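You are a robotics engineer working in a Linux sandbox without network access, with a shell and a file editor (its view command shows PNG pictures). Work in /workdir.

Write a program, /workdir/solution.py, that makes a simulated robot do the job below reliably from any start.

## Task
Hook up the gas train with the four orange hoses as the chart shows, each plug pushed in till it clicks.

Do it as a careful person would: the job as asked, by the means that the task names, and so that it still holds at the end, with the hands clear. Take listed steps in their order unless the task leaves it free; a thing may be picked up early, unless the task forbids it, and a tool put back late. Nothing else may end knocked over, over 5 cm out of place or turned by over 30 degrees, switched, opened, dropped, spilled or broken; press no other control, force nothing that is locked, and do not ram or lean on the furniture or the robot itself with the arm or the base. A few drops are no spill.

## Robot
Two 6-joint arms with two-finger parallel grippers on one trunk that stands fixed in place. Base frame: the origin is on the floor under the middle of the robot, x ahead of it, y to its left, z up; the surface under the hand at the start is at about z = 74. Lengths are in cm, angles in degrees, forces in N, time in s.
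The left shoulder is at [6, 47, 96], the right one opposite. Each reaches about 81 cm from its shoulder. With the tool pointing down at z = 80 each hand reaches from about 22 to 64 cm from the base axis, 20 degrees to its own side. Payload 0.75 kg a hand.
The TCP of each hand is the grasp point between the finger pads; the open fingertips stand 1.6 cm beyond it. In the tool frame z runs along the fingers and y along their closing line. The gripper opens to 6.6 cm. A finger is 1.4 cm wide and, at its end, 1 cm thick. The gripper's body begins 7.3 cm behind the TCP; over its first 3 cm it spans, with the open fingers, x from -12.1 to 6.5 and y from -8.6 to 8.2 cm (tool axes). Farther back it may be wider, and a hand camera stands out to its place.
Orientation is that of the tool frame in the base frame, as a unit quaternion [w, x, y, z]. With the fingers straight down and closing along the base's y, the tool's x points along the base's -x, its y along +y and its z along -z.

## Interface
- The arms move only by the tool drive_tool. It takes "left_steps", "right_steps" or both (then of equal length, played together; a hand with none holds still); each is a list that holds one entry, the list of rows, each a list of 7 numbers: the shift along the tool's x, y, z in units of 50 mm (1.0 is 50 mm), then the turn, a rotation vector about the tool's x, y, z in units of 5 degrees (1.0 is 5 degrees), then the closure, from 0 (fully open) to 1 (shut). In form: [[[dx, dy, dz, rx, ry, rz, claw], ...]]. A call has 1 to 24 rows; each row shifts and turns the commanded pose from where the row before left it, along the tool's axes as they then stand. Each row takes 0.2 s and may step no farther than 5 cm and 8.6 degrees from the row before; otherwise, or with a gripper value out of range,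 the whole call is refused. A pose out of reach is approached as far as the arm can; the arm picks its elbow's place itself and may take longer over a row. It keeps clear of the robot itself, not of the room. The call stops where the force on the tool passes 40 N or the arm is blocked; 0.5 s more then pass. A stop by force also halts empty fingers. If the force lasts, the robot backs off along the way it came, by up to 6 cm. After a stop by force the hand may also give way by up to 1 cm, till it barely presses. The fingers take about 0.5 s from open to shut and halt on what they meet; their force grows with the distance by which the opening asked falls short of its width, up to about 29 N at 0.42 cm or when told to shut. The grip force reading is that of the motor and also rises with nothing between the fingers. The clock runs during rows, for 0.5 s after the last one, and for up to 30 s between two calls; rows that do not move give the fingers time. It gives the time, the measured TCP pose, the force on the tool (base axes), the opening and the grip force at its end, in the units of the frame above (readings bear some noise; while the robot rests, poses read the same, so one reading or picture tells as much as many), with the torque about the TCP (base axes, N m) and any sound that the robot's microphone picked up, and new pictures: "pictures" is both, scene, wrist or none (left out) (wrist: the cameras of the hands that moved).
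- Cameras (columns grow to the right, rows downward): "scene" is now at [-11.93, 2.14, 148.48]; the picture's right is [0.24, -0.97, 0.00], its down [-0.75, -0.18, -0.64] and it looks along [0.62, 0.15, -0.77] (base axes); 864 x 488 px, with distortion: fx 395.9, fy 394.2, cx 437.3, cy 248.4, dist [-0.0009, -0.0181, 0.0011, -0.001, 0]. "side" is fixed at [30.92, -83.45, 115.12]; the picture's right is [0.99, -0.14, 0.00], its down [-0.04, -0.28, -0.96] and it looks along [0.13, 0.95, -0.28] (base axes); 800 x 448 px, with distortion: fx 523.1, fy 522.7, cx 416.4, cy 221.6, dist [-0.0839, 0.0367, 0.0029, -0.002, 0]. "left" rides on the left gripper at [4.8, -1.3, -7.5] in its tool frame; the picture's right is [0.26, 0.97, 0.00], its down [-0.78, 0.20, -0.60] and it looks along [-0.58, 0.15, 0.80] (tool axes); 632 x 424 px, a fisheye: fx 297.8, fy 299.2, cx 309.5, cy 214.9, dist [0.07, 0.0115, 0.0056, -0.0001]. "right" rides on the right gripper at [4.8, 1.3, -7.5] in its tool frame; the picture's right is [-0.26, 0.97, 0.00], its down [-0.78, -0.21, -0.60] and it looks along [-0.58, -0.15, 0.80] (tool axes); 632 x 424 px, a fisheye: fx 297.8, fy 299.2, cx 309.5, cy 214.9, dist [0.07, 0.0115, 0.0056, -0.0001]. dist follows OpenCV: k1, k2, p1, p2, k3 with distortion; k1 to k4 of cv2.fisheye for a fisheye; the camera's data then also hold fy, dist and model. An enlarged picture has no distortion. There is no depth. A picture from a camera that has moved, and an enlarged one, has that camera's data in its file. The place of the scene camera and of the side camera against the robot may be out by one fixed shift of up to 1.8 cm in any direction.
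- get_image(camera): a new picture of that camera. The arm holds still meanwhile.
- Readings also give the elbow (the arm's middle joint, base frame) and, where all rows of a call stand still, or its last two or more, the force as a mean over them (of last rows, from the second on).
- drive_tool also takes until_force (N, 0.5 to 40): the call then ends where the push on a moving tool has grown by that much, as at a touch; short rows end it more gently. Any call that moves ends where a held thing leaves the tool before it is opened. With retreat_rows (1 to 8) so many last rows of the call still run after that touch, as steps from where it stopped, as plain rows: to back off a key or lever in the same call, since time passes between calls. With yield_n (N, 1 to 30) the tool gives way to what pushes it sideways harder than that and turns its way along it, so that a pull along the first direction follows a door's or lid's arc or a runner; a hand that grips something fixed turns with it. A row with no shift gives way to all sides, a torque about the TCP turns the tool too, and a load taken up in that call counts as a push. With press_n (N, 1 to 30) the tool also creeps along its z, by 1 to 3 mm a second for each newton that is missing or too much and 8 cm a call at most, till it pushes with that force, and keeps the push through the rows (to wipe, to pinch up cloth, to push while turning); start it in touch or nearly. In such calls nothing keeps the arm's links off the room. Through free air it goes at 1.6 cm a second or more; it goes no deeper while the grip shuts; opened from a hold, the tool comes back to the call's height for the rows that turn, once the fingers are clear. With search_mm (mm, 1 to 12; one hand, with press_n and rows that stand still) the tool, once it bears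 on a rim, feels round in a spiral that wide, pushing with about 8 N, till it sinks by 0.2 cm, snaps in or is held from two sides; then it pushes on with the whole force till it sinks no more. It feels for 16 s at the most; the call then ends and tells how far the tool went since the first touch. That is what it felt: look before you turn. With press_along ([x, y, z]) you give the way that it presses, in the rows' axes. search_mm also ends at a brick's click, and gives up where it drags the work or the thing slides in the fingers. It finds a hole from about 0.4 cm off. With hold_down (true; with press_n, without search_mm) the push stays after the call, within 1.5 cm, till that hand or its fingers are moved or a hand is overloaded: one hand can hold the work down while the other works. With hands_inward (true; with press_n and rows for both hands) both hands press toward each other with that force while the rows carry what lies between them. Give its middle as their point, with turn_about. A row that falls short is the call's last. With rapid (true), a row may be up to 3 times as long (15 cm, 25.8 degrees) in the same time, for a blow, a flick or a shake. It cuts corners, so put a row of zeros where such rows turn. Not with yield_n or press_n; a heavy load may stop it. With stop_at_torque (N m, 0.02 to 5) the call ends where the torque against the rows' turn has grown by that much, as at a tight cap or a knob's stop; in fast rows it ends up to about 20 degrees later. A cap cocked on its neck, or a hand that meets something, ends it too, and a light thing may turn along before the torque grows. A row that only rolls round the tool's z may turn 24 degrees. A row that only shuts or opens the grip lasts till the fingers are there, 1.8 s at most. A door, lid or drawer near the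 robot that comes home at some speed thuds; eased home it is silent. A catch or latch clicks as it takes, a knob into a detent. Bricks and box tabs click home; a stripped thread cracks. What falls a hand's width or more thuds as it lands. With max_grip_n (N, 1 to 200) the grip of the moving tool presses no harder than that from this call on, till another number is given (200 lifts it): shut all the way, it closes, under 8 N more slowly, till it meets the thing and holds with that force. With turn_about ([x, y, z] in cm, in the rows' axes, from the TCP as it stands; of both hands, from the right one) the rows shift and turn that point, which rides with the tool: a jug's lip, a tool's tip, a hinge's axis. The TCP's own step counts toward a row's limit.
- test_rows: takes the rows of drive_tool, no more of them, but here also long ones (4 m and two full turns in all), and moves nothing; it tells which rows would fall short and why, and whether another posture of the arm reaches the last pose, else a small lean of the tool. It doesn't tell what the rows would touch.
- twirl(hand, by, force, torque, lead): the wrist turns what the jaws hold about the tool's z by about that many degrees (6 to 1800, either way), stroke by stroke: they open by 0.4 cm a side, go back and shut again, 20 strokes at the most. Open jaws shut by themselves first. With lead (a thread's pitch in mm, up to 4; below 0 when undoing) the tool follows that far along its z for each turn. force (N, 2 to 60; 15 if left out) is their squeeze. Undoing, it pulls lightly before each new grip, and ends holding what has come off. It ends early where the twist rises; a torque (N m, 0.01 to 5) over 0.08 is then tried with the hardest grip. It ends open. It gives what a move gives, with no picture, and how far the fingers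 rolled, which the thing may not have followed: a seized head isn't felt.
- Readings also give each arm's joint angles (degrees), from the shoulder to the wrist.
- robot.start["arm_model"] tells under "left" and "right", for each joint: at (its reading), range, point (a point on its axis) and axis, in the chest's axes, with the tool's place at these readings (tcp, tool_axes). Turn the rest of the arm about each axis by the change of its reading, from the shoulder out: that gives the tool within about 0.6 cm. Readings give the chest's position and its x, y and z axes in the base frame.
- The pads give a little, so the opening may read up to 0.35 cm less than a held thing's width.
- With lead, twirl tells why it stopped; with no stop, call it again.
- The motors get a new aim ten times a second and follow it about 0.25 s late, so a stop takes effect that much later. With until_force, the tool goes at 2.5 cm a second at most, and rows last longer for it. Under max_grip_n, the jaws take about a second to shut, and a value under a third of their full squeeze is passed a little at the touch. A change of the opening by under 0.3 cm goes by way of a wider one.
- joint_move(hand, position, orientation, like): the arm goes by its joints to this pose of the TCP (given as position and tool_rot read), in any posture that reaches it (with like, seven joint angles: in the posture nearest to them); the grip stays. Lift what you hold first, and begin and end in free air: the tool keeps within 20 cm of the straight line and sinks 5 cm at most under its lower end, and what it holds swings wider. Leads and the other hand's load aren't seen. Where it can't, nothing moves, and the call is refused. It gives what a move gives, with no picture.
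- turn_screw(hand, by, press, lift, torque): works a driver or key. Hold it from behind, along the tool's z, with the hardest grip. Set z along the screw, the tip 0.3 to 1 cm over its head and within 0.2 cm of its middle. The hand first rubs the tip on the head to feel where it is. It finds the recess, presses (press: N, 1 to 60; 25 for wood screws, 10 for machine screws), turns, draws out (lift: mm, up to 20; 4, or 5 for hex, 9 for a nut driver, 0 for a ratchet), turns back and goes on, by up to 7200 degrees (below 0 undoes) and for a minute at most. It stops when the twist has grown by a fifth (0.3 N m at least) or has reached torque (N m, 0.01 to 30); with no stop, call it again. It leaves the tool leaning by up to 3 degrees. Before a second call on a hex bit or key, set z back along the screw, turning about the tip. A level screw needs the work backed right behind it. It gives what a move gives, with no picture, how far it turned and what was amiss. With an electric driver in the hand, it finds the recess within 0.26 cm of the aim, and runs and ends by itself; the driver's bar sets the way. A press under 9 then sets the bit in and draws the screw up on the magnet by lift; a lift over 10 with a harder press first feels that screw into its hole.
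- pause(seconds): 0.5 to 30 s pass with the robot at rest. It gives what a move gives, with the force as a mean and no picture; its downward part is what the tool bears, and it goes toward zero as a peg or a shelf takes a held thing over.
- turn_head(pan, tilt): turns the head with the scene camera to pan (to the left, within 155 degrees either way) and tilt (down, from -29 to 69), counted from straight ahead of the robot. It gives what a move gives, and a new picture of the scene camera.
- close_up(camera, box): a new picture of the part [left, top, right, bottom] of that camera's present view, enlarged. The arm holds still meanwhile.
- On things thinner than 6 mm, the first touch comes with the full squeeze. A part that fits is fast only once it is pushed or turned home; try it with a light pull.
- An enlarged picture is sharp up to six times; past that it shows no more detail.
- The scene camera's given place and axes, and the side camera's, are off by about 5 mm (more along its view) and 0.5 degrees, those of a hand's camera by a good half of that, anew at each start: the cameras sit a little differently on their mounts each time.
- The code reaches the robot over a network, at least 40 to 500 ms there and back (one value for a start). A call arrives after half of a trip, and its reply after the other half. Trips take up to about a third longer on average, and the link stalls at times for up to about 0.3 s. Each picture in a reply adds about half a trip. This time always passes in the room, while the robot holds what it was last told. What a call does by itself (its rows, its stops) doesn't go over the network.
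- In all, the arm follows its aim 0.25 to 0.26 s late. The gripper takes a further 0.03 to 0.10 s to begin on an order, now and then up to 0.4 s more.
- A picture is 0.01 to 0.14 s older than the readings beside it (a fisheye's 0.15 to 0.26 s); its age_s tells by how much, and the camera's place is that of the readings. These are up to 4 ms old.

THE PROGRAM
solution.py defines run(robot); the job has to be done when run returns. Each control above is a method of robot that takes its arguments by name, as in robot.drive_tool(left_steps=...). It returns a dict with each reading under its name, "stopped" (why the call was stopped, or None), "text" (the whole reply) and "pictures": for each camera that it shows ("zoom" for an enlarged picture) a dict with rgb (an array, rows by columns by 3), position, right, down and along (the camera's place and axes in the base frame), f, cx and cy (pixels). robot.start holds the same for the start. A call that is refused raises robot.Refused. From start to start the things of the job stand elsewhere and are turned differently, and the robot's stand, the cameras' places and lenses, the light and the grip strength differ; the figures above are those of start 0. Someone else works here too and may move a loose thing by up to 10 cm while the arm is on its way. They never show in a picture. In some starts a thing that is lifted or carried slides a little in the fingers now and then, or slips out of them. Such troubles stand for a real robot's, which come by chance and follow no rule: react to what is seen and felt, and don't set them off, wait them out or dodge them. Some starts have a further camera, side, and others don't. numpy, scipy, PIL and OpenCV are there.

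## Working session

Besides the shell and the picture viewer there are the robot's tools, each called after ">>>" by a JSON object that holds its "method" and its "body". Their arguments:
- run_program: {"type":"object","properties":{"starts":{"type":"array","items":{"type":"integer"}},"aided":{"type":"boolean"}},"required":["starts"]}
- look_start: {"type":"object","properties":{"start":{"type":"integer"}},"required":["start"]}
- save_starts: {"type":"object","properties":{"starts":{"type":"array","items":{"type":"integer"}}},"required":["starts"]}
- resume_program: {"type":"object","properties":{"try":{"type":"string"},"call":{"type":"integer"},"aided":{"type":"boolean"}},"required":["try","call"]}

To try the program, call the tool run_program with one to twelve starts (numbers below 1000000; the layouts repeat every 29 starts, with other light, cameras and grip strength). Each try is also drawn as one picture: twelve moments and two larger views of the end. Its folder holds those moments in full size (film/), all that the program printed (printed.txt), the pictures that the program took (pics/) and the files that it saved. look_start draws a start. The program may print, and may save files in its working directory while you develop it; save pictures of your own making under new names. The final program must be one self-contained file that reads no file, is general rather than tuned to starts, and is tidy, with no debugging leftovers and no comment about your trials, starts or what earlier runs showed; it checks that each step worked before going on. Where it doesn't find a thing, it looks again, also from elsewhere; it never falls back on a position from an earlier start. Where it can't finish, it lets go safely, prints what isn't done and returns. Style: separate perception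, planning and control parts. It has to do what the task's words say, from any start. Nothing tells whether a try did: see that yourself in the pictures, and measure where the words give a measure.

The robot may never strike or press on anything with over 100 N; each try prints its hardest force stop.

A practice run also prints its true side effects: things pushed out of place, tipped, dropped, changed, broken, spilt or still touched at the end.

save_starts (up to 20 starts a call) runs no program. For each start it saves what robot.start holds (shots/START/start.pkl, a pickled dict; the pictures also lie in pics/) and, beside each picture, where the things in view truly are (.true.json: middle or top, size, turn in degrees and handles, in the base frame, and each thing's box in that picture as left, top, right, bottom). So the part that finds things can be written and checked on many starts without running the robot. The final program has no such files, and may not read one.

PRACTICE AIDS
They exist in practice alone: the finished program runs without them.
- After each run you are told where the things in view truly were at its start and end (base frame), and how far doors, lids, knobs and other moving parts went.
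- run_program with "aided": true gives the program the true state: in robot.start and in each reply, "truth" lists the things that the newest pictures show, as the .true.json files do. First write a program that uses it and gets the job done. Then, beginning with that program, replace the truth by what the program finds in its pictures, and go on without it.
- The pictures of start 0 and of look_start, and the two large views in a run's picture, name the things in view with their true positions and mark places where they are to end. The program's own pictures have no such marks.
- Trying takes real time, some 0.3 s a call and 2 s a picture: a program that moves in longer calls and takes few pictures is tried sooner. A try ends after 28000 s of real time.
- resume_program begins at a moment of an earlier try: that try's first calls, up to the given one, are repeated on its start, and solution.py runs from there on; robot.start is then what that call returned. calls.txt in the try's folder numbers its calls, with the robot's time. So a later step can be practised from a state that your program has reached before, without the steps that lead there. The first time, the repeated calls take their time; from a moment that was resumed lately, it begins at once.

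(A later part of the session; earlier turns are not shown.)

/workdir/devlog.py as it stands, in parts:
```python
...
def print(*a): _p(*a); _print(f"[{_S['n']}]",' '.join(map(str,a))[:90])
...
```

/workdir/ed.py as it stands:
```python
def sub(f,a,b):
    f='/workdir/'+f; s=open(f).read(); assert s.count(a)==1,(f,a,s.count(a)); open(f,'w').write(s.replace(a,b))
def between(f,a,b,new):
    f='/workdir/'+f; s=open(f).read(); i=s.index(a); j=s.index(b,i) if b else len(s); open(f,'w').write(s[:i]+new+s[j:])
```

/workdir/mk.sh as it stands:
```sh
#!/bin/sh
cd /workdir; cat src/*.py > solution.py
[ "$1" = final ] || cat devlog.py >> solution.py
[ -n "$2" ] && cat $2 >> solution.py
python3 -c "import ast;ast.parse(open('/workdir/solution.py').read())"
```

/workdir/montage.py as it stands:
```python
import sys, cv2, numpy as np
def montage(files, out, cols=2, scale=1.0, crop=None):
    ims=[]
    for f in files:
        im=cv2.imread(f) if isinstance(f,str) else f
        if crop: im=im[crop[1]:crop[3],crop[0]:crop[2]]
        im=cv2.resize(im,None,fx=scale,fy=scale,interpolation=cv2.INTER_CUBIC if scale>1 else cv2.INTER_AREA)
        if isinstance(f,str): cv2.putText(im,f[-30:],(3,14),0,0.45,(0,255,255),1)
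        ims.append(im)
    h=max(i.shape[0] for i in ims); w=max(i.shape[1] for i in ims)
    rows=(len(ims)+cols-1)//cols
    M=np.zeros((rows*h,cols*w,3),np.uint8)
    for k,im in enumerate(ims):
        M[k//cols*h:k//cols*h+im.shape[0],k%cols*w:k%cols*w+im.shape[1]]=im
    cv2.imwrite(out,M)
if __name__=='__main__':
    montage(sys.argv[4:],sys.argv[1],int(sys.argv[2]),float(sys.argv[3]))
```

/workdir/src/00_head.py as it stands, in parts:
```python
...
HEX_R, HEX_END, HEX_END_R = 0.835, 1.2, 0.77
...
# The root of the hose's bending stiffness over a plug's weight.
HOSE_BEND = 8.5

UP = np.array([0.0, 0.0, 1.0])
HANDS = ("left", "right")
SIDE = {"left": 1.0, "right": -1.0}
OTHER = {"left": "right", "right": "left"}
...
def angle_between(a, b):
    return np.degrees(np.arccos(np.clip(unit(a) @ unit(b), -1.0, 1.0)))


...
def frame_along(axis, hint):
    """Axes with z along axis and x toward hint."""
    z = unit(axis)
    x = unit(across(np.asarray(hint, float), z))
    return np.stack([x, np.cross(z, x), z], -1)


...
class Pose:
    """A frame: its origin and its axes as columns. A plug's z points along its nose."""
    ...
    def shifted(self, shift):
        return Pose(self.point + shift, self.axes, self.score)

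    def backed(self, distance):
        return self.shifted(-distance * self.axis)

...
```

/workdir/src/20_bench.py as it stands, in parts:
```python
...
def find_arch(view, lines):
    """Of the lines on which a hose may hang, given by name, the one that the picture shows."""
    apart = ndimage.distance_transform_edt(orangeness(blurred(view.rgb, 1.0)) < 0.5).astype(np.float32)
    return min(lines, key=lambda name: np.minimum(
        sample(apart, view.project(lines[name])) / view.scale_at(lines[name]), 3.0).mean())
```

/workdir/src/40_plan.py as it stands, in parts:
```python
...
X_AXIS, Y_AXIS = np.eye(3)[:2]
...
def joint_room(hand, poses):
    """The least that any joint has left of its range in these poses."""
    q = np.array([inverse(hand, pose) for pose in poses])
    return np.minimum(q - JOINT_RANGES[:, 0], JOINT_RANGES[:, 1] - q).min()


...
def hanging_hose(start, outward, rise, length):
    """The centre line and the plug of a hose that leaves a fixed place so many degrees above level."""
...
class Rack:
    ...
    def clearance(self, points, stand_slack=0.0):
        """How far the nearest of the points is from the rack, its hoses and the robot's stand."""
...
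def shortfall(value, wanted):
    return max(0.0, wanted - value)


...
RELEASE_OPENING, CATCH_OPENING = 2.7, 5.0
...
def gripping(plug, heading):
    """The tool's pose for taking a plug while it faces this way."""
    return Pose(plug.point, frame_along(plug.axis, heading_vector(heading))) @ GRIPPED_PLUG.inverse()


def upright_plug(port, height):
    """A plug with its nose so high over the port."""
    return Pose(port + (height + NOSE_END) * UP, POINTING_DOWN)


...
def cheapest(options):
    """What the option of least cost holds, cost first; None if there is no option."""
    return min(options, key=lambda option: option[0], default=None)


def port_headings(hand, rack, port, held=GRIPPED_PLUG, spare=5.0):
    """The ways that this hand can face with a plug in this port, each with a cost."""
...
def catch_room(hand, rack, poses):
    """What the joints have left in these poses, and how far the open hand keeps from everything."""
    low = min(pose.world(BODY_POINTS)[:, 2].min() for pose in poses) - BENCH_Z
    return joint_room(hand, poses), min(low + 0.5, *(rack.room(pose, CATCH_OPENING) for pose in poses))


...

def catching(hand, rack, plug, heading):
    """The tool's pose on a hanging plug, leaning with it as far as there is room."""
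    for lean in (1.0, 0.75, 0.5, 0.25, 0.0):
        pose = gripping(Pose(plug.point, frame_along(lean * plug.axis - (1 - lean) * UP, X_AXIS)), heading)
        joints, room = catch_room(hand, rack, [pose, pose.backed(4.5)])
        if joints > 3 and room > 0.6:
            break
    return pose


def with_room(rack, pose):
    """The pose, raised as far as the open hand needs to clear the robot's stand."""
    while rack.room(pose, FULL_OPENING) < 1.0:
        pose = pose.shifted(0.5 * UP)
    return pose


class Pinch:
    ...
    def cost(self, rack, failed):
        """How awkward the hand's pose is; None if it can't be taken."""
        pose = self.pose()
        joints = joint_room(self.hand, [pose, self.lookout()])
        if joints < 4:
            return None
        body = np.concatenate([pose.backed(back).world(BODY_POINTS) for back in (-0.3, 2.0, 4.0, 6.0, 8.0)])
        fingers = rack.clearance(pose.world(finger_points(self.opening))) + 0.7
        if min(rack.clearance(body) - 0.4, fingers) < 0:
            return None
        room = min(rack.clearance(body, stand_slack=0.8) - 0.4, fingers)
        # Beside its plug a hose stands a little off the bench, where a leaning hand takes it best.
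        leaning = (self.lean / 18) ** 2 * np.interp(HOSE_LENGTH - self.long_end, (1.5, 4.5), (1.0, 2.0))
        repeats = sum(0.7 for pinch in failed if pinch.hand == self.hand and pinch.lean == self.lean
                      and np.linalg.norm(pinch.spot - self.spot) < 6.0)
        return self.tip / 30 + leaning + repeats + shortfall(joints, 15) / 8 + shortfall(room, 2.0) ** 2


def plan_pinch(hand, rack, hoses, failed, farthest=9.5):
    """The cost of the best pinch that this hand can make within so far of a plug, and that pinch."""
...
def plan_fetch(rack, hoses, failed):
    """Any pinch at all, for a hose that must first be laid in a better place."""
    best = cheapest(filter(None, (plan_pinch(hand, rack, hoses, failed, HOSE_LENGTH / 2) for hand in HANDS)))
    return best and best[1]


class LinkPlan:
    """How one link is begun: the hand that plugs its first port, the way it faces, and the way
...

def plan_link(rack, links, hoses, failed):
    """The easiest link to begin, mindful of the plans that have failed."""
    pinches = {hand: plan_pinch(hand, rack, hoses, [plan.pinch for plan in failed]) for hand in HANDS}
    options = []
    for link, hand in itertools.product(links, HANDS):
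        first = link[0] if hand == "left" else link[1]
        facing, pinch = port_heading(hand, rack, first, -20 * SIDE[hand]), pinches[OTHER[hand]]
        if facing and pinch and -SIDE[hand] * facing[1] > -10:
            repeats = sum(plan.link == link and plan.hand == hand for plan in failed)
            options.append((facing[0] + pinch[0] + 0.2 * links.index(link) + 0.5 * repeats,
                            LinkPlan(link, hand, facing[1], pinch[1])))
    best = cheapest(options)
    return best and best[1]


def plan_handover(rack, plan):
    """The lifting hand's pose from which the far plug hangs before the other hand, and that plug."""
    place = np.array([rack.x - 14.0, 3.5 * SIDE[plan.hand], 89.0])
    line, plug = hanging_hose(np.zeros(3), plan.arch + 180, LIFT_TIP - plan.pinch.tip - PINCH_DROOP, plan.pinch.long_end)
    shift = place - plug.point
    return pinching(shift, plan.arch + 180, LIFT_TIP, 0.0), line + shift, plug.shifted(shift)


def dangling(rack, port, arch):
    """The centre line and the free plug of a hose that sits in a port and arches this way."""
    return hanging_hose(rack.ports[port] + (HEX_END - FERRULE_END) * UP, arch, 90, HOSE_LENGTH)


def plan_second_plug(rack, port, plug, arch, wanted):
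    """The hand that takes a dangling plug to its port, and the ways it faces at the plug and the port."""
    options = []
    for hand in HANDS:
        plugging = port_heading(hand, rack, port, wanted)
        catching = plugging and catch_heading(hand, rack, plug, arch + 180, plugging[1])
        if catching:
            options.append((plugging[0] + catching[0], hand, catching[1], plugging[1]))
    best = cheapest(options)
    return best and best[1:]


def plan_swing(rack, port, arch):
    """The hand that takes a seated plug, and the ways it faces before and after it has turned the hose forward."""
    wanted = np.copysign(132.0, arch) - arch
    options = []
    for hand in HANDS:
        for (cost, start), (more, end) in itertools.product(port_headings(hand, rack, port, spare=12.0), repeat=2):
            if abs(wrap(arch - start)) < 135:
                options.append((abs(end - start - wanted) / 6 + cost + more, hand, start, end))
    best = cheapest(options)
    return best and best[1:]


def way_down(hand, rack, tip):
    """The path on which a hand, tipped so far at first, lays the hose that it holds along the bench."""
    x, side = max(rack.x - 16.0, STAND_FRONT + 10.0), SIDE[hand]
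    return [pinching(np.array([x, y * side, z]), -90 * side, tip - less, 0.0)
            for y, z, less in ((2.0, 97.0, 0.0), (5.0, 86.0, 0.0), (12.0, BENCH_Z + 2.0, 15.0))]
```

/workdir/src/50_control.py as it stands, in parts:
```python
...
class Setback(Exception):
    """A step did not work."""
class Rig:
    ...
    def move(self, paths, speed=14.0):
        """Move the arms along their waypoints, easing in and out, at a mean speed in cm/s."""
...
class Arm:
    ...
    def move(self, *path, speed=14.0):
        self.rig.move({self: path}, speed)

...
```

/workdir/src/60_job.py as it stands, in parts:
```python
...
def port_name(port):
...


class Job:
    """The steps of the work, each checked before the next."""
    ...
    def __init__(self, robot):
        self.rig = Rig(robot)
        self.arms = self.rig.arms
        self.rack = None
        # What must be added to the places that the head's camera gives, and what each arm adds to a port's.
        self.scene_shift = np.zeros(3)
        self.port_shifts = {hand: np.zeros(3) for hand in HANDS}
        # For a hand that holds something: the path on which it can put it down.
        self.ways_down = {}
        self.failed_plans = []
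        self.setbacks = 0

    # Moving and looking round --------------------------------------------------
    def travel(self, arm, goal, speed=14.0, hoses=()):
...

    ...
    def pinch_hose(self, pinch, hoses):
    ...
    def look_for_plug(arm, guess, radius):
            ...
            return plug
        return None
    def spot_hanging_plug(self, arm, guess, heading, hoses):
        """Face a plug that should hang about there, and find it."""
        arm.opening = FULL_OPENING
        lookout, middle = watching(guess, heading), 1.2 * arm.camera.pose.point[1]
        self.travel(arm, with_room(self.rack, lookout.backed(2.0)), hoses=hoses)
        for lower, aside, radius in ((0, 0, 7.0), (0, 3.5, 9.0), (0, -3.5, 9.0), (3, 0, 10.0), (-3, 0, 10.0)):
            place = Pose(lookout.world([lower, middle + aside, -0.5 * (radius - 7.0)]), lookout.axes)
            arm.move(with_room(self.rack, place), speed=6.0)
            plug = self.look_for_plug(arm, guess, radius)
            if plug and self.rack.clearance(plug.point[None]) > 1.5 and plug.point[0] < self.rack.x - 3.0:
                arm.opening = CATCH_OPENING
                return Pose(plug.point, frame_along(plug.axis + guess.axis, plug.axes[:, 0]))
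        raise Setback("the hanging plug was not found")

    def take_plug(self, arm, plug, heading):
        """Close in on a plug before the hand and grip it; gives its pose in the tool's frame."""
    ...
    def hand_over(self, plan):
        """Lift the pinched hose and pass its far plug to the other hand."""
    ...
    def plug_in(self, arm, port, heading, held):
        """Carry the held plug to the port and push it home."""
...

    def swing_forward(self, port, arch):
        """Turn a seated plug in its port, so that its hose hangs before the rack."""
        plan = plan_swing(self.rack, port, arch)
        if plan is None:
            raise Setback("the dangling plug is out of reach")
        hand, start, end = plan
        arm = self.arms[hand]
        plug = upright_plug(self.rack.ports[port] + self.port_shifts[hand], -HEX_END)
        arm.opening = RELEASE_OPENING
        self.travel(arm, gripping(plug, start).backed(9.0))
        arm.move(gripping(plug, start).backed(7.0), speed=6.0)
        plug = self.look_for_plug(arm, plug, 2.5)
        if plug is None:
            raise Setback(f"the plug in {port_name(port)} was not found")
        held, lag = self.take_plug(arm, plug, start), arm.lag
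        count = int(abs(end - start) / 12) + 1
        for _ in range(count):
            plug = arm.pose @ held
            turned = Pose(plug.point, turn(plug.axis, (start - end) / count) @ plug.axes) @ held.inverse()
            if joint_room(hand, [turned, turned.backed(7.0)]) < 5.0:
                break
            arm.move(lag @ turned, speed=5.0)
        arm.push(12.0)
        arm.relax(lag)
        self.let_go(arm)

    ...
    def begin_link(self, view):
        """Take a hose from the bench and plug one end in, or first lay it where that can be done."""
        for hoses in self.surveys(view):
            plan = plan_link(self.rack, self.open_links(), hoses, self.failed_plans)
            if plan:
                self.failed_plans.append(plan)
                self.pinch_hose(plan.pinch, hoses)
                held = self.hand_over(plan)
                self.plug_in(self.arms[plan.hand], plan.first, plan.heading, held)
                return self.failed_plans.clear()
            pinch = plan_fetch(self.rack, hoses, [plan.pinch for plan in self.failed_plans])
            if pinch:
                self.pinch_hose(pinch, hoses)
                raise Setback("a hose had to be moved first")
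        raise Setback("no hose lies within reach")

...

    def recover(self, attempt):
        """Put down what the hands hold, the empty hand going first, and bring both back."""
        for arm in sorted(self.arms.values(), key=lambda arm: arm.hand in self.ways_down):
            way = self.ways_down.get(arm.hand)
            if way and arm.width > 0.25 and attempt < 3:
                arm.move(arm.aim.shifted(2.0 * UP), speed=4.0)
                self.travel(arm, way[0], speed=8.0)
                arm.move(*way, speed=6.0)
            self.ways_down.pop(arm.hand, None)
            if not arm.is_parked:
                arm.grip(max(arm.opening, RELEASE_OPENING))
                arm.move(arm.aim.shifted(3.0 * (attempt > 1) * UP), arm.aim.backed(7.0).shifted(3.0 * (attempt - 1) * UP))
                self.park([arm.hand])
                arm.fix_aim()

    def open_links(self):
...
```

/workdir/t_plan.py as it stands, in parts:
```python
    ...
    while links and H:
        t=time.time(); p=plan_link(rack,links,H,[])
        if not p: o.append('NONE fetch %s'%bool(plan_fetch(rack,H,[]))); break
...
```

```bash
cd /workdir; for d in runs/031*; do grep -A5 "ARCH" $d/log.txt | grep "PlugFinder find\|ARCH" | grep -v "true \[.*, 90\.[89]\]" | awk '/ARCH/{a=$NF} /Plug/{sub(/.*find /,""); print a, $0}' | uniq -w4 | cut -c1-140; done; echo;  for d in runs/031*; do grep -A12 "== hand_over" $d/log.txt | grep "PlugFinder find" | awk 'NR%1==0{sub(/.*find /,""); print}' | cut -c1-140 | awk '{print}' | head -12 | grep -v "d\[ *-\?0\.[0-9]* *-\?0\.[0-9]* *-\?0\.[0-9]* *\]"; done
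```

```text
-129 [ 38.2  -20.67  80.01] [-0.22 -0.24 -0.95] s0.65 d[ 3.12 -1.83 -1.6 ] true [37.8, -19.2, 80.2] yaw 35.0 tilt 19
117 [41.7  22.83 80.76] [-0.12  0.35 -0.93] s0.69 d[ 3.77 -2.42 -0.86] true [42.6, 25.5, 80.8] yaw 61.0 tilt 21
-120 [40.12 13.55 78.94] [-0.47 -0.36 -0.8 ] s0.46 d[ 3.07 -3.12 -2.68] true [40.7, 15.9, 78.7] yaw -93.0 tilt 20
-159 [37.85 -7.1  79.77] [-0.38 -0.09 -0.92] s0.50 d[ 2.52 -2.   -1.85] true [37.3, -5.0, 80.6] yaw -39.0 tilt 20
-117 [44.89  1.55 78.99] [-0.28 -0.36 -0.89] s0.58 d[ 1.5  -0.37 -2.63] true [45.8, 1.4, 80.1] yaw -92.0 tilt 22
120 [46.33 -8.35 80.87] [-0.18  0.37 -0.91] s0.53 d[ 3.67 -2.86 -0.74] true [44.9, -5.8, 81.4] yaw 49.0 tilt 21
-114 [45.9  10.71 79.27] [-0.18 -0.36 -0.91] s0.63 d[ 1.72  0.17 -2.35] true [46.8, 10.8, 80.4] yaw -98.0 tilt 20
-123 [ 35.56 -18.03  80.83] [-0.16 -0.29 -0.94] s0.72 d[ 1.7  -0.02 -0.79] true [35.4, -18.1, 80.7] yaw 5.0 tilt 20
135 [34.22 20.52 80.12] [-0.19  0.28 -0.94] s0.54 d[ 3.22  0.5  -1.5 ] true [32.8, 20.6, 79.7] yaw -8.0 tilt 19
147 [ 29.09 -16.44  79.86] [-0.29  0.21 -0.93] s0.68 d[-0.03 -0.73 -1.76] true [28.9, -16.1, 80.0] yaw -3.0 tilt 20
-126 [34.43 -1.13 81.45] [-0.14 -0.29 -0.95] s0.48 d[ 1.46  0.38 -0.17] true [33.1, -1.2, 80.9] yaw 13.0 tilt 20
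126 [36.84 17.69 81.02] [-0.27  0.26 -0.93] s0.69 d[-0.13 -0.61 -0.6 ] true [37.9, 17.0, 82.0] yaw 45.0 tilt 22
-153 [33.66  0.83 82.1 ] [-0.3  -0.17 -0.94] s0.53 d[ 1.79 -0.2   0.48] true [33.1, 0.1, 81.3] yaw -22.0 tilt 21
156 [33.69 -9.67 80.64] [-0.29  0.14 -0.95] s0.64 d[ 2.22 -1.19 -0.98] true [33.0, -10.4, 80.0] yaw 15.0 tilt 19
150 [ 34.39 -21.6   79.98] [-0.3   0.16 -0.94] s0.65 d[ 2.14 -1.69 -1.64] true [33.9, -22.4, 79.4] yaw 23.0 tilt 20

[33.26  1.51 88.07] [ 0.13  0.11 -0.99] s0.58 d[-0.03 -1.99 -0.93] true [33.0, 4.5, 88.2] yaw -99.0 tilt 15
[31.46  2.61 88.45] [ 0.21  0.18 -0.96] s0.58 d[-1.8   1.1   0.38] true [33.3, 4.2, 88.3] yaw -100.0 tilt 15
[34.17 -4.06 87.66] [ 0.35 -0.44 -0.82] s0.64 d[ 2.58 -0.56 -1.34] true [33.1, -2.6, 87.7] yaw -30.0 tilt 36
[30.49  2.75 87.98] [ 0.15  0.34 -0.93] s0.49 d[-1.1  -0.75 -1.02] true [31.0, 5.1, 87.7] yaw 45.0 tilt 22
[37.7   5.04 87.82] [ 0.14  0.23 -0.96] s0.57 d[-1.15  1.54 -1.18] true [38.4, 4.9, 89.1] yaw -101.0 tilt 19
[36.43  4.99 88.78] [ 0.13  0.25 -0.96] s0.53 d[-0.62  1.49 -0.22] true [36.6, 5.1, 90.0] yaw 36.0 tilt 20
[39.76 -6.6  88.59] [ 0.19 -0.02 -0.98] s0.54 d[ 2.71 -3.1  -0.41] true [37.1, -4.3, 89.6] yaw -15.0 tilt 21
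[38.24 -6.1  89.53] [ 0.12 -0.3  -0.95] s0.56 d[-1.52  0.5   0.94] true [37.1, -4.3, 89.7] yaw -15.0 tilt 21
[36.74  4.49 85.82] [-0.15  0.11 -0.98] s0.52 d[-0.31  0.99 -3.18] true [34.6, 4.0, 87.7] yaw 43.0 tilt 15
[35.65  3.31 87.05] [ 0.13 -0.   -0.99] s0.41 d[-1.09 -1.19  1.24] true [35.5, 3.7, 87.7] yaw 43.0 tilt 15
[29.97  3.82 89.25] [ 0.16  0.28 -0.95] s0.57 d[1.97 0.32 0.25] true [28.8, 3.7, 88.6] yaw -108.0 tilt 21
[28.4  -3.04 87.7 ] [ 0.16 -0.16 -0.97] s0.51 d[-0.6   0.46 -1.3 ] true [27.7, -3.7, 87.5] yaw 115.0 tilt 14
[28.61 -3.58 87.9 ] [ 0.1  -0.22 -0.97] s0.49 d[-0.4  -0.08 -1.1 ] true [28.4, -3.2, 88.0] yaw 112.0 tilt 14
[30.52  4.37 90.36] [ 0.24  0.3  -0.92] s0.67 d[1.51 0.87 1.36] true [29.6, 4.2, 89.6] yaw -106.0 tilt 23
[32.94 -4.62 91.86] [ 0.2  -0.32 -0.93] s0.65 d[-0.94 -1.12  2.86] true [33.4, -5.6, 91.1] yaw 15.0 tilt 23
[32.61  2.8  86.39] [ 0.54 -0.22 -0.81] s0.42 d[-0.24 -0.7  -2.61] true [33.0, 2.7, 87.4] yaw -113.0 tilt 17
[31.55 -3.18 88.89] [ 0.34 -0.22 -0.91] s0.53 d[-1.48 -0.61 -0.09] true [32.1, -4.1, 88.4] yaw 112.0 tilt 16
[31.84 -2.3  89.4 ] [ 0.14 -0.19 -0.97] s0.59 d[-1.39  0.25  0.11] true [31.9, -3.1, 88.7] yaw 101.0 tilt 13
```

```bash
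cd /workdir; cat > t_x.py <<'EOF'
from dev import *
import dev
for b in (8.5,8,7.5,7,6.5):
    dev.HOSE_BEND=b
    l,p=hanging_hose(np.array([0,0,92.8]),0,90,27); l2,p2=hanging_hose(np.zeros(3),0,23,23.5)
    print(b,p.point,angle_between(p.axis,-UP).round(),l[:,2].max().round(1),'|',p2.point,angle_between(p2.axis,-UP).round())
EOF
python3 t_x.py; grep -h "true" runs/031_start11/log.txt | grep find | head -0; python3 - <<'EOF'
import numpy as np
P={(47.5,-6):(37.8,-19.2),(47.5,10):(42.6,25.5),(47.5,31):(40.7,15.9),(52.5,1):(37.3,-5),(52.5,17):(45.8,1.4),(52.5,-20):(44.9,-5.8),(52.5,26):(46.8,10.8),(42.5,-4):(35.4,-18.1),(42.5,8):(32.8,20.6),(42.5,-25):(28.9,-16.1),(42.5,12):(33.1,-1.2),(47.5,3):(37.9,17),(47.5,7):(33.1,.1),(47.5,-17):(33,-10.4),(47.5,-30):(33.9,-22.4)}
A=[-129,117,-120,-159,-117,120,-114,-123,135,147,-126,126,-153,156,150]
for (a,b),k in zip(P.items(),A):
    d=np.subtract(b,a); print(k,round(np.degrees(np.arctan2(d[1],d[0]))),round(np.hypot(*d),1),end=' | ')
EOF
```

```text
8.5 [16.84  0.   81.62] 16.0 97.6 | [ 14.3    0.   -17.25] 13.0
8 [15.9   0.   80.56] 13.0 97.3 | [ 13.63   0.   -17.57] 11.0
7.5 [14.92  0.   79.85] 11.0 97.2 | [ 12.87   0.   -18.  ] 9.0
7 [13.94  0.   78.75] 8.0 97.0 | [ 11.96   0.   -18.66] 7.0
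6.5 [12.93  0.   78.  ] 6.0 96.8 | [ 11.31   0.   -18.83] 6.0
-129 -126 16.4 | 117 108 16.3 | -120 -114 16.6 | -159 -158 16.3 | -117 -113 17.0 | 120 118 16.1 | -114 -111 16.2 | -123 -117 15.8 | 135 128 15.9 | 147 147 16.3 | -126 -125 16.2 | 126 124 17.0 | -153 -154 16.0 | 156 156 15.9 | 150 151 15.6 | 
```

```bash
cd /workdir; for f in runs/0[12]*/log.txt runs/03*/log.txt; do awk -v f=$f '/== /{ph=$0} /left the/{ if($0!~/Setback/){print f, substr(ph,1,45), substr($0,1,60)}}' $f; done | cut -c6-150; ls runs | wc -l
```

```text
028_start3/log.txt [337   689s] == touch_bench [] [346   701s]     r [28.56 -4.17 75.69] F[ 3  4 -1] w0.0 q[ 5
031_start10/log.txt [157   300s] == touch_bench [] [164   308s]     r [39.85  5.07 76.07] F[-2 -2  2] w0.0 q[ 6
66
```

```bash
cd /workdir; python3 - <<'EOF'
from ed import *
sub('src/00_head.py','HOSE_BEND = 8.5','HOSE_BEND = 8.1')
f='src/40_plan.py'
sub(f,'leaning = (self.lean / 18) ** 2 *','leaning = abs(self.lean / 18) ** 3 *')
between(f,'def catching(','def with_room','''def catching(hand, rack, plug, heading):
    """The tool's pose on a hanging plug, leaning with it as far as there is room."""
    options = []
    for lean in (1.0, 0.75, 0.5, 0.25, 0.0):
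        pose = gripping(Pose(plug.point, frame_along(lean * plug.axis - (1 - lean) * UP, X_AXIS)), heading)
        joints, room = catch_room(hand, rack, [pose, pose.backed(4.5)])
        options.append((shortfall(joints, 3.0) + shortfall(room, 0.6) - 0.01 * lean, pose))
    return cheapest(options)[1]


''')
between(f,'def plan_link(','def plan_handover','''def plan_link(rack, links, hoses, failed_pinches, failed_plans):
    """The easiest link to begin, mindful of what has failed."""
    pinches = {hand: plan_pinch(hand, rack, hoses, failed_pinches) for hand in HANDS}
    options = []
    for link, hand in itertools.product(links, HANDS):
        pinch = pinches[OTHER[hand]]
        repeats = sum(plan.link == link and plan.hand == hand for plan in failed_plans)
        for cost, heading in port_headings(hand, rack, link[hand == "right"]) if pinch else ():
            inward = -SIDE[hand] * heading
            cost += abs(inward - 20) / 20 + shortfall(inward, -5) / 5 + 0.2 * links.index(link) + 0.5 * repeats
            options.append((cost + pinch[0], LinkPlan(link, hand, heading, pinch[1])))
    best = cheapest(options)
    return best and best[1]


''')
sub(f,'''def plan_second_plug(''','''def handiest_arch(rack):
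    """From this arch the free plug dangles well clear of both the rack and the robot's stand."""
    return 125.0 + 1.6 * (rack.x - 42.5)


def plan_second_plug(''')
sub(f,'wanted = np.copysign(132.0, arch) - arch','wanted = np.copysign(handiest_arch(rack), arch) - arch')
f='src/60_job.py'
sub(f,'''        self.failed_plans = []
        self.setbacks = 0
''','''        self.failed_pinches, self.failed_plans, self.setbacks = [], [], 0
        # What has been tried for a hose that dangles from a port.
        self.tried = {}
''')
sub(f,'self.rack.clearance(plug.point[None]) > 1.5 and plug.point[0] < self.rack.x - 3.0','self.rack.clearance(plug.point[None]) > 0.5 and plug.point[0] < self.rack.x - 2.0')
between(f,'    def swing_forward(','        count = int(abs(end - start)','''    def take_seated_plug(self, port, arch):
        """Grip a plug in its port; gives the arm, the plug in the tool's frame and how far it can be turned."""
        plan = plan_swing(self.rack, port, arch)
        if plan is None:
            raise Setback(f"the plug in {port_name(port)} is out of reach")
        hand, start, end = plan
        arm = self.arms[hand]
        plug = upright_plug(self.rack.ports[port] + self.port_shifts[hand], -HEX_END)
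        arm.opening = RELEASE_OPENING
        self.travel(arm, gripping(plug, start).backed(9.0))
        arm.move(gripping(plug, start).backed(7.0), speed=6.0)
        plug = self.look_for_plug(arm, plug, 2.5)
        if plug is None:
            raise Setback(f"the plug in {port_name(port)} was not found")
        return arm, self.take_plug(arm, plug, start), end - start

    def unplug(self, port, arch):
        arm = self.take_seated_plug(port, arch)[0]
        self.ways_down[arm.hand] = way_down(arm.hand, self.rack, 0.0)
        arm.move(arm.aim.shifted(5.0 * UP), speed=2.0)
        raise Setback("a hose had to be taken off again")

    def swing_forward(self, port, arch):
        """Turn a seated plug in its port, so that its hose hangs before the rack."""
        arm, held, angle = self.take_seated_plug(port, arch)
        lag = arm.lag
''')
sub(f,'count = int(abs(end - start) / 12) + 1','count = int(abs(angle) / 12) + 1')
sub(f,'(start - end) / count','-angle / count')
sub(f,'joint_room(hand, [turned, turned.backed(7.0)])','joint_room(arm.hand, [turned, turned.backed(7.0)])')
between(f,'            plan = plan_link(','    def recover','''            plan = plan_link(self.rack, self.open_links(), hoses, self.failed_pinches, self.failed_plans)
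            pinch = plan.pinch if plan else plan_fetch(self.rack, hoses, self.failed_pinches)
            if pinch:
                break
        else:
            raise Setback("no hose lies within reach")
        self.failed_pinches.append(pinch)
        self.pinch_hose(pinch, hoses)
        if not plan:
            raise Setback("a hose had to be moved first")
        self.failed_plans.append(plan)
        self.plug_in(self.arms[plan.hand], plan.first, plan.heading, self.hand_over(plan))
        self.failed_plans, self.tried[plan.first] = [], []

    def finish_link(self, view, first, second):
        """Plug in the end that dangles from the first port, or first bring it before the rack."""
        arch = find_arch(view, {arch: dangling(self.rack, first, arch)[0] for arch in range(-180, 180, 3)})
        line, plug = dangling(self.rack, first, arch)
        tried = self.tried.setdefault(first, [])
        if len(tried) % 8 == 7:
            tried.append("unplug")
            return self.unplug(first, arch)
        awkward = abs(arch) < 113 - 4 * tried.count("swing")
        missed = tried[-1:] == ["take"] and abs(abs(arch) - handiest_arch(self.rack)) > 8
        plan = plan_second_plug(self.rack, second, plug, arch, (0, 15, -15)[tried.count("take") % 3])
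        if awkward or missed or not plan:
            tried.append("swing")
            return self.swing_forward(first, arch)
        tried.append("take")
        hand, at_plug, at_port = plan
        arm = self.arms[hand]
        held = self.take_plug(arm, self.spot_hanging_plug(arm, plug, at_plug, line), at_plug)
        self.ways_down[hand] = [arm.aim]
        self.plug_in(arm, second, at_port, held)

''')
EOF
sed -i 's/plan_link(rack,links,H,\[\])/plan_link(rack,links,H,[],[])/' t_plan.py; python3 t_plan.py runs/031*; sed -n '/def begin_link/,/def finish_link/p' src/60_job.py
```

```text
start10 True 6l-20 x23 d3.5 t0 l13 o2.8 r0.7 j50,43 r(0, 0) 8s | 1r25 x36 d3.5 t0 l13 o1.9 r2.3 j50,38 l(0, 0) 4s | 4r-5 x34 d3.5 t0 l0 o2.8 r2.9 j47,31 l(-10, 10) 3s | 0l5 x39 d1.5 t15 l-26 o2.8 r1.7 j55,33 l(15, 10) 2s
start11 True 4l-15 x29 d3.5 t0 l0 o2.8 r1.8 j49,38 r(0, 0) 3s | 1l-5 x36 d3.5 t0 l-8 o2.8 r6.6 j48,34 l(-5, -10) 2s | 0l5 x42 d1.5 t0 l-13 o2.8 r2.3 j52,30 l(10, 10) 3s | 6r0 x45 d1.5 t15 l13 o2.8 r1.5 j56,33 r(5, 5) 2s
start12 True 0r20 x31 d2.5 t0 l8 o2.8 r2.1 j54,44 l(-40, 0) 2s | 1r20 x30 d4.5 t0 l0 o2.8 r2.1 j50,43 l(-35, -10) 2s | 4r15 x23 d1.5 t0 l-20 o1.9 r1.1 j56,42 l(-35, 0) 2s | 6r5 x23 d5.5 t0 l-13 o2.8 r0.7 j47,36 r(-30, 10) 2s
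_start2 True 0r20 x31 d3.5 t0 l0 o2.8 r3.6 j50,42 l(0, 0) 2s | 1r15 x37 d2.5 t0 l8 o2.8 r2.4 j52,41 l(-10, -10) 3s | 4r10 x31 d1.5 t15 l0 o2.8 r2.0 j57,39 r(10, 10) 3s | 6r-5 x27 d2.5 t0 l-13 o2.8 r1.2 j49,32 r(-10, 5) 2s
    def begin_link(self, view):
        """Take a hose from the bench and plug one end in, or first lay it where that can be done."""
        for hoses in self.surveys(view):
            plan = plan_link(self.rack, self.open_links(), hoses, self.failed_pinches, self.failed_plans)
            pinch = plan.pinch if plan else plan_fetch(self.rack, hoses, self.failed_pinches)
            if pinch:
                break
        else:
            raise Setback("no hose lies within reach")
        self.failed_pinches.append(pinch)
        self.pinch_hose(pinch, hoses)
        if not plan:
            raise Setback("a hose had to be moved first")
        self.failed_plans.append(plan)
        self.plug_in(self.arms[plan.hand], plan.first, plan.heading, self.hand_over(plan))
        self.failed_plans, self.tried[plan.first] = [], []

    def finish_link(self, view, first, second):
```

```bash
cd /workdir; python3 - <<'EOF'
from ed import *
sub('src/60_job.py','self.failed_plans, self.tried[plan.first] = [], []','self.failed_pinches, self.failed_plans, self.tried[plan.first] = [], [], []')
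EOF
cat > x_unplug.py <<'EOF'

_fl=Job.finish_link; _cnt=[0]
def _forced(self,view,first,second):
    _cnt[0]+=1
    if _cnt[0]==2: self.tried[first]=['take']*7
    return _fl(self,view,first,second)
Job.finish_link=_forced
EOF
./mk.sh dev x_unplug.py
```

```text
(no output)
```

>>> {"method": "run_program", "body": {"starts": [13,14,15,16], "aided": true}}

```text
start 13: the program ran to its end; ended at 1060 s after 483 calls; force stops 0; side effects: none; picture: runs/032_start13/film.png
truly, at the start (base frame, cm): orange hose middle [43.5, 12.6, 74.4]; hose plug middle [42.1, 28.0, 74.7], turned -175.0 degrees; hose plug middle [44.9, -2.8, 74.7], turned -175.0 degrees; orange hose middle [40.8, 4.8, 74.4]; hose plug middle [41.1, 20.3, 74.7], turned 179.0 degrees; hose plug middle [40.5, -10.7, 74.7], turned 179.0 degrees; orange hose middle [33.9, 3.6, 74.4]; hose plug middle [31.1, 18.9, 74.7], turned -169.0 degrees; hose plug middle [36.5, -11.6, 74.7], turned -170.0 degrees; orange hose middle [31.3, -6.7, 74.4]; hose plug middle [26.7, 8.0, 74.7], turned -158.0 degrees; hose plug middle [33.7, -21.9, 74.7], turned -177.0 degrees; ampoule case middle [38.5, 47.0, 74.9], turned -10.0 degrees
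truly, at the end (base frame, cm): orange hose middle [52.3, -15.0, 98.9]; hose plug middle [52.5, -11.0, 90.8], turned 8.0 degrees; hose plug middle [52.6, -20.1, 90.9], turned 119.0 degrees; orange hose middle [52.2, 19.2, 98.7]; hose plug middle [52.5, 26.0, 90.9], turned -111.0 degrees; hose plug middle [52.4, 13.0, 90.8], turned -35.0 degrees; orange hose middle [52.1, 10.6, 98.8]; hose plug middle [52.5, 17.0, 90.8], turned 24.0 degrees; hose plug middle [52.5, 5.0, 90.8], turned -71.0 degrees; orange hose middle [52.4, -3.6, 98.9]; hose plug middle [52.6, 1.0, 90.8], turned -131.0 degrees; hose plug middle [52.5, -7.0, 90.8], turned -42.0 degrees; ampoule case middle [38.5, 47.0, 74.9], turned -10.0 degrees; brown mailer right inner wall middle [39.8, 56.3, 74.1], turned to 0.0 degrees (shut 90.0, open 0.0); brown mailer right wall top middle [39.8, 59.5, 74.1], turned to 0.0 degrees (shut 90.0, open 0.0); brown mailer right front ear middle [31.6, 63.6, 74.1], turned to -0.0 degrees (shut 90.0, open 0.0)
truly, parts that move: brown mailer right inner wall turns from 90 (shut) to 0 (open) degrees: 0 at the start, 0 to 0 on the way, 0 at the end; brown mailer right wall top turns from 90 (shut) to 0 (open) degrees: 0 at the start, 0 to 0 on the way, 0 at the end; brown mailer right front ear turns from 90 (shut) to 0 (open) degrees: -0 at the start, -0 to -0 on the way, -0 at the end; brown mailer right outer wall turns from 90 (shut) to 0 (open) degrees: -0 at the start, -0 to -0 on the way, -0 at the end
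[183] Setback: a hose had to be taken off again

start 14: the program ran to its end; ended at 928 s after 444 calls; force stops 3, the hardest at 40 N; side effects: none; picture: runs/032_start14/film.png
truly, at the start (base frame, cm): orange hose middle [43.5, -4.2, 74.4]; hose plug middle [43.0, 11.3, 74.7], turned -178.0 degrees; hose plug middle [44.0, -19.7, 74.7], turned -178.0 degrees; orange hose middle [40.4, 6.3, 74.4]; hose plug middle [42.3, 21.7, 74.7], turned 173.0 degrees; hose plug middle [38.6, -9.1, 74.7], turned 173.0 degrees; orange hose middle [36.7, -3.9, 74.4]; hose plug middle [37.8, 11.6, 74.7], turned 172.0 degrees; hose plug middle [37.5, -19.3, 74.7], turned -174.0 degrees; orange hose middle [33.3, -21.1, 74.4]; hose plug middle [29.5, -6.1, 74.7], turned -167.0 degrees; hose plug middle [37.4, -36.0, 74.7], turned -166.0 degrees; ampoule case middle [38.5, 37.0, 74.9], turned -10.0 degrees
truly, at the end (base frame, cm): orange hose middle [52.4, -25.4, 98.9]; hose plug middle [52.5, -21.0, 90.8], turned 60.0 degrees; hose plug middle [52.6, -30.0, 90.8], turned 91.0 degrees; orange hose middle [51.8, -12.8, 99.1]; hose plug middle [52.4, -9.0, 90.8], turned 109.0 degrees; hose plug middle [52.5, -17.0, 90.8], turned 2.0 degrees; orange hose middle [52.6, 9.7, 98.7]; hose plug middle [52.5, 16.0, 90.8], turned 46.0 degrees; hose plug middle [52.5, 3.0, 90.8], turned 111.0 degrees; orange hose middle [52.1, 1.0, 99.0]; hose plug middle [52.4, -5.0, 90.8], turned 129.0 degrees; hose plug middle [52.7, 7.1, 91.4], turned 103.0 degrees; ampoule case middle [38.5, 37.0, 74.9], turned -10.0 degrees; brown mailer right front ear middle [31.6, 53.6, 74.1], turned to -0.0 degrees (shut 90.0, open 0.0); brown mailer right inner wall middle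 [39.8, 46.3, 74.1], turned to 0.0 degrees (shut 90.0, open 0.0); brown mailer right wall top middle [39.8, 49.5, 74.1], turned to 0.0 degrees (shut 90.0, open 0.0)
truly, parts that move: brown mailer right front ear turns from 90 (shut) to 0 (open) degrees: -0 at the start, -0 to -0 on the way, -0 at the end; brown mailer right inner wall turns from 90 (shut) to 0 (open) degrees: 0 at the start, 0 to 0 on the way, 0 at the end; brown mailer right wall top turns from 90 (shut) to 0 (open) degrees: 0 at the start, 0 to 0 on the way, 0 at the end; brown mailer right back ear turns from 90 (shut) to 0 (open) degrees: 0 at the start, 0 to 0 on the way, 0 at the end; brown mailer right outer wall turns from 90 (shut) to 0 (open) degrees: -0 at the start, -0 to -0 on the way, -0 at the end
[110] Setback: stopped in row 1 (right hand): the force on the tool passed its limit at 40 N (th
[190] Setback: a hose had to be taken off again
[192] Setback: stopped in row 4 (left hand): the force on the tool passed its limit at 40 N (the
[194] Setback: stopped in row 7 (left hand): the force on the tool passed its limit at 40 N (the

start 15: the program ran to its end; ended at 1226 s after 588 calls; force stops 0; side effects: gt hose3 a on the floor; gt hose3 b is still touched; picture: runs/032_start15/film.png
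truly, at the start (base frame, cm): orange hose middle [45.4, 12.8, 74.4]; hose plug middle [45.3, 28.3, 74.7], turned -180.0 degrees; hose plug middle [45.6, -2.7, 74.7], turned -180.0 degrees; orange hose middle [40.6, 13.9, 74.4]; hose plug middle [41.2, 29.4, 74.7], turned 178.0 degrees; hose plug middle [40.0, -1.6, 74.7], turned 178.0 degrees; orange hose middle [37.8, -6.9, 74.4]; hose plug middle [39.4, 8.6, 74.7], turned 171.0 degrees; hose plug middle [38.1, -22.2, 74.7], turned -174.0 degrees; orange hose middle [33.1, 4.8, 74.4]; hose plug middle [35.3, 20.2, 74.7], turned 172.0 degrees; hose plug middle [31.3, -10.5, 74.7], turned 174.0 degrees
truly, at the end (base frame, cm): orange hose middle [53.0, 11.6, 98.7]; hose plug middle [52.5, 17.0, 90.8], turned -118.0 degrees; hose plug middle [52.5, 5.0, 90.8], turned 33.0 degrees; orange hose middle [51.8, -15.5, 98.9]; hose plug middle [52.5, -20.0, 90.8], turned -177.0 degrees; hose plug middle [52.4, -11.0, 90.9], turned -113.0 degrees; orange hose middle [51.9, -3.7, 99.1]; hose plug middle [52.5, 1.1, 91.0], turned 45.0 degrees; hose plug middle [52.5, -7.1, 90.8], turned -60.0 degrees; orange hose middle [19.1, 6.7, 8.5]; hose plug middle [23.7, 19.3, 1.1], turned -15.0 degrees; hose plug middle [10.3, -2.7, 15.0], turned -59.0 degrees; ampoule case middle [38.5, 47.0, 74.9], turned -10.0 degrees; brown mailer right inner wall middle [39.8, 56.3, 74.1], turned to 0.0 degrees (shut 90.0, open 0.0); brown mailer right wall top middle [39.8, 59.5, 74.1], turned to 0.0 degrees (shut 90.0, open 0.0); brown mailer right front ear middle [31.6, 63.6, 74.1], turned to -0.0 degrees (shut 90.0, open 0.0)
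truly, parts that move: brown mailer right inner wall turns from 90 (shut) to 0 (open) degrees: 0 at the start, 0 to 0 on the way, 0 at the end; brown mailer right wall top turns from 90 (shut) to 0 (open) degrees: 0 at the start, 0 to 0 on the way, 0 at the end; brown mailer right front ear turns from 90 (shut) to 0 (open) degrees: -0 at the start, -0 to -0 on the way, -0 at the end; brown mailer right outer wall turns from 90 (shut) to 0 (open) degrees: -0 at the start, -0 to -0 on the way, -0 at the end
[85] Setback: a hose had to be taken off again
[328] Setback: the fingers did not close on one hose
[342] Setback: the hand met something
[356] Setback: the hand met something
[468] Setback: no hose lies within reach
[478] Setback: no hose lies within reach
[488] Setback: no hose lies within reach
[498] Setback: no hose lies within reach
[508] Setback: no hose lies within reach
[518] Setback: no hose lies within reach
[528] Setback: no hose lies within reach
[538] Setback: no hose lies within reach
[548] Setback: no hose lies within reach
[558] Setback: no hose lies within reach
[568] Setback: no hose lies within reach
[578] Setback: no hose lies within reach
[588] Setback: no hose lies within reach
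[588] Not done: the blue port of the gas in is not joined to the white port of the trap.

start 16: the program ran to its end; ended at 1158 s after 530 calls; force stops 0; side effects: gt hose0 a on the floor; gt hose0 b is still touched; picture: runs/032_start16/film.png
truly, at the start (base frame, cm): orange hose middle [36.4, 11.7, 74.7]; hose plug middle [33.9, 27.0, 74.8], turned -173.0 degrees; hose plug middle [38.0, -3.8, 74.8], turned -179.0 degrees; orange hose middle [37.0, 11.6, 75.0]; hose plug middle [40.8, 26.6, 74.8], turned 165.0 degrees; hose plug middle [33.2, -3.4, 74.8], turned 166.0 degrees; orange hose middle [30.2, -1.4, 74.4]; hose plug middle [31.0, 14.1, 74.7], turned 177.0 degrees; hose plug middle [29.4, -16.9, 74.7], turned 177.0 degrees; orange hose middle [23.0, -5.9, 74.4]; hose plug middle [22.7, 9.6, 74.7], turned -179.0 degrees; hose plug middle [23.4, -21.4, 74.7], turned -179.0 degrees; ampoule case middle [33.5, 47.0, 74.9], turned -10.0 degrees
truly, at the end (base frame, cm): orange hose middle [17.0, -11.6, 8.8]; hose plug middle [22.1, -24.0, 1.0], turned 168.0 degrees; hose plug middle [10.9, 0.8, 14.9], turned -153.0 degrees; orange hose middle [47.1, -2.2, 98.9]; hose plug middle [47.6, -7.1, 90.8], turned 145.0 degrees; hose plug middle [47.5, 1.1, 90.8], turned -53.0 degrees; orange hose middle [47.1, 11.8, 98.7]; hose plug middle [47.4, 17.0, 90.8], turned -1.0 degrees; hose plug middle [47.5, 5.0, 90.8], turned 127.0 degrees; orange hose middle [47.6, -15.4, 99.0]; hose plug middle [47.5, -11.0, 90.9], turned 27.0 degrees; hose plug middle [47.5, -20.0, 90.9], turned 40.0 degrees; ampoule case middle [33.5, 47.0, 74.9], turned -10.0 degrees; brown mailer right inner wall middle [34.8, 56.3, 74.1], turned to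 0.0 degrees (shut 90.0, open 0.0); brown mailer right wall top middle [34.8, 59.5, 74.1], turned to 0.0 degrees (shut 90.0, open 0.0); brown mailer right front ear middle [26.6, 63.6, 74.1], turned to -0.0 degrees (shut 90.0, open 0.0)
truly, parts that move: brown mailer right inner wall turns from 90 (shut) to 0 (open) degrees: 0 at the start, 0 to 0 on the way, 0 at the end; brown mailer right wall top turns from 90 (shut) to 0 (open) degrees: 0 at the start, 0 to 0 on the way, 0 at the end; brown mailer right front ear turns from 90 (shut) to 0 (open) degrees: -0 at the start, -0 to -0 on the way, -0 at the end
[164] Setback: a hose had to be taken off again
[283] Setback: the fingers did not close on one hose
[390] Setback: no hose lies within reach
[400] Setback: no hose lies within reach
[410] Setback: no hose lies within reach
[420] Setback: no hose lies within reach
[430] Setback: no hose lies within reach
[440] Setback: no hose lies within reach
[450] Setback: no hose lies within reach
[460] Setback: no hose lies within reach
[470] Setback: no hose lies within reach
[480] Setback: no hose lies within reach
[490] Setback: no hose lies within reach
[500] Setback: no hose lies within reach
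[510] Setback: no hose lies within reach
[520] Setback: no hose lies within reach
[530] Setback: no hose lies within reach
[530] Not done: the blue port of the gas in is not joined to the white port of the trap.
```

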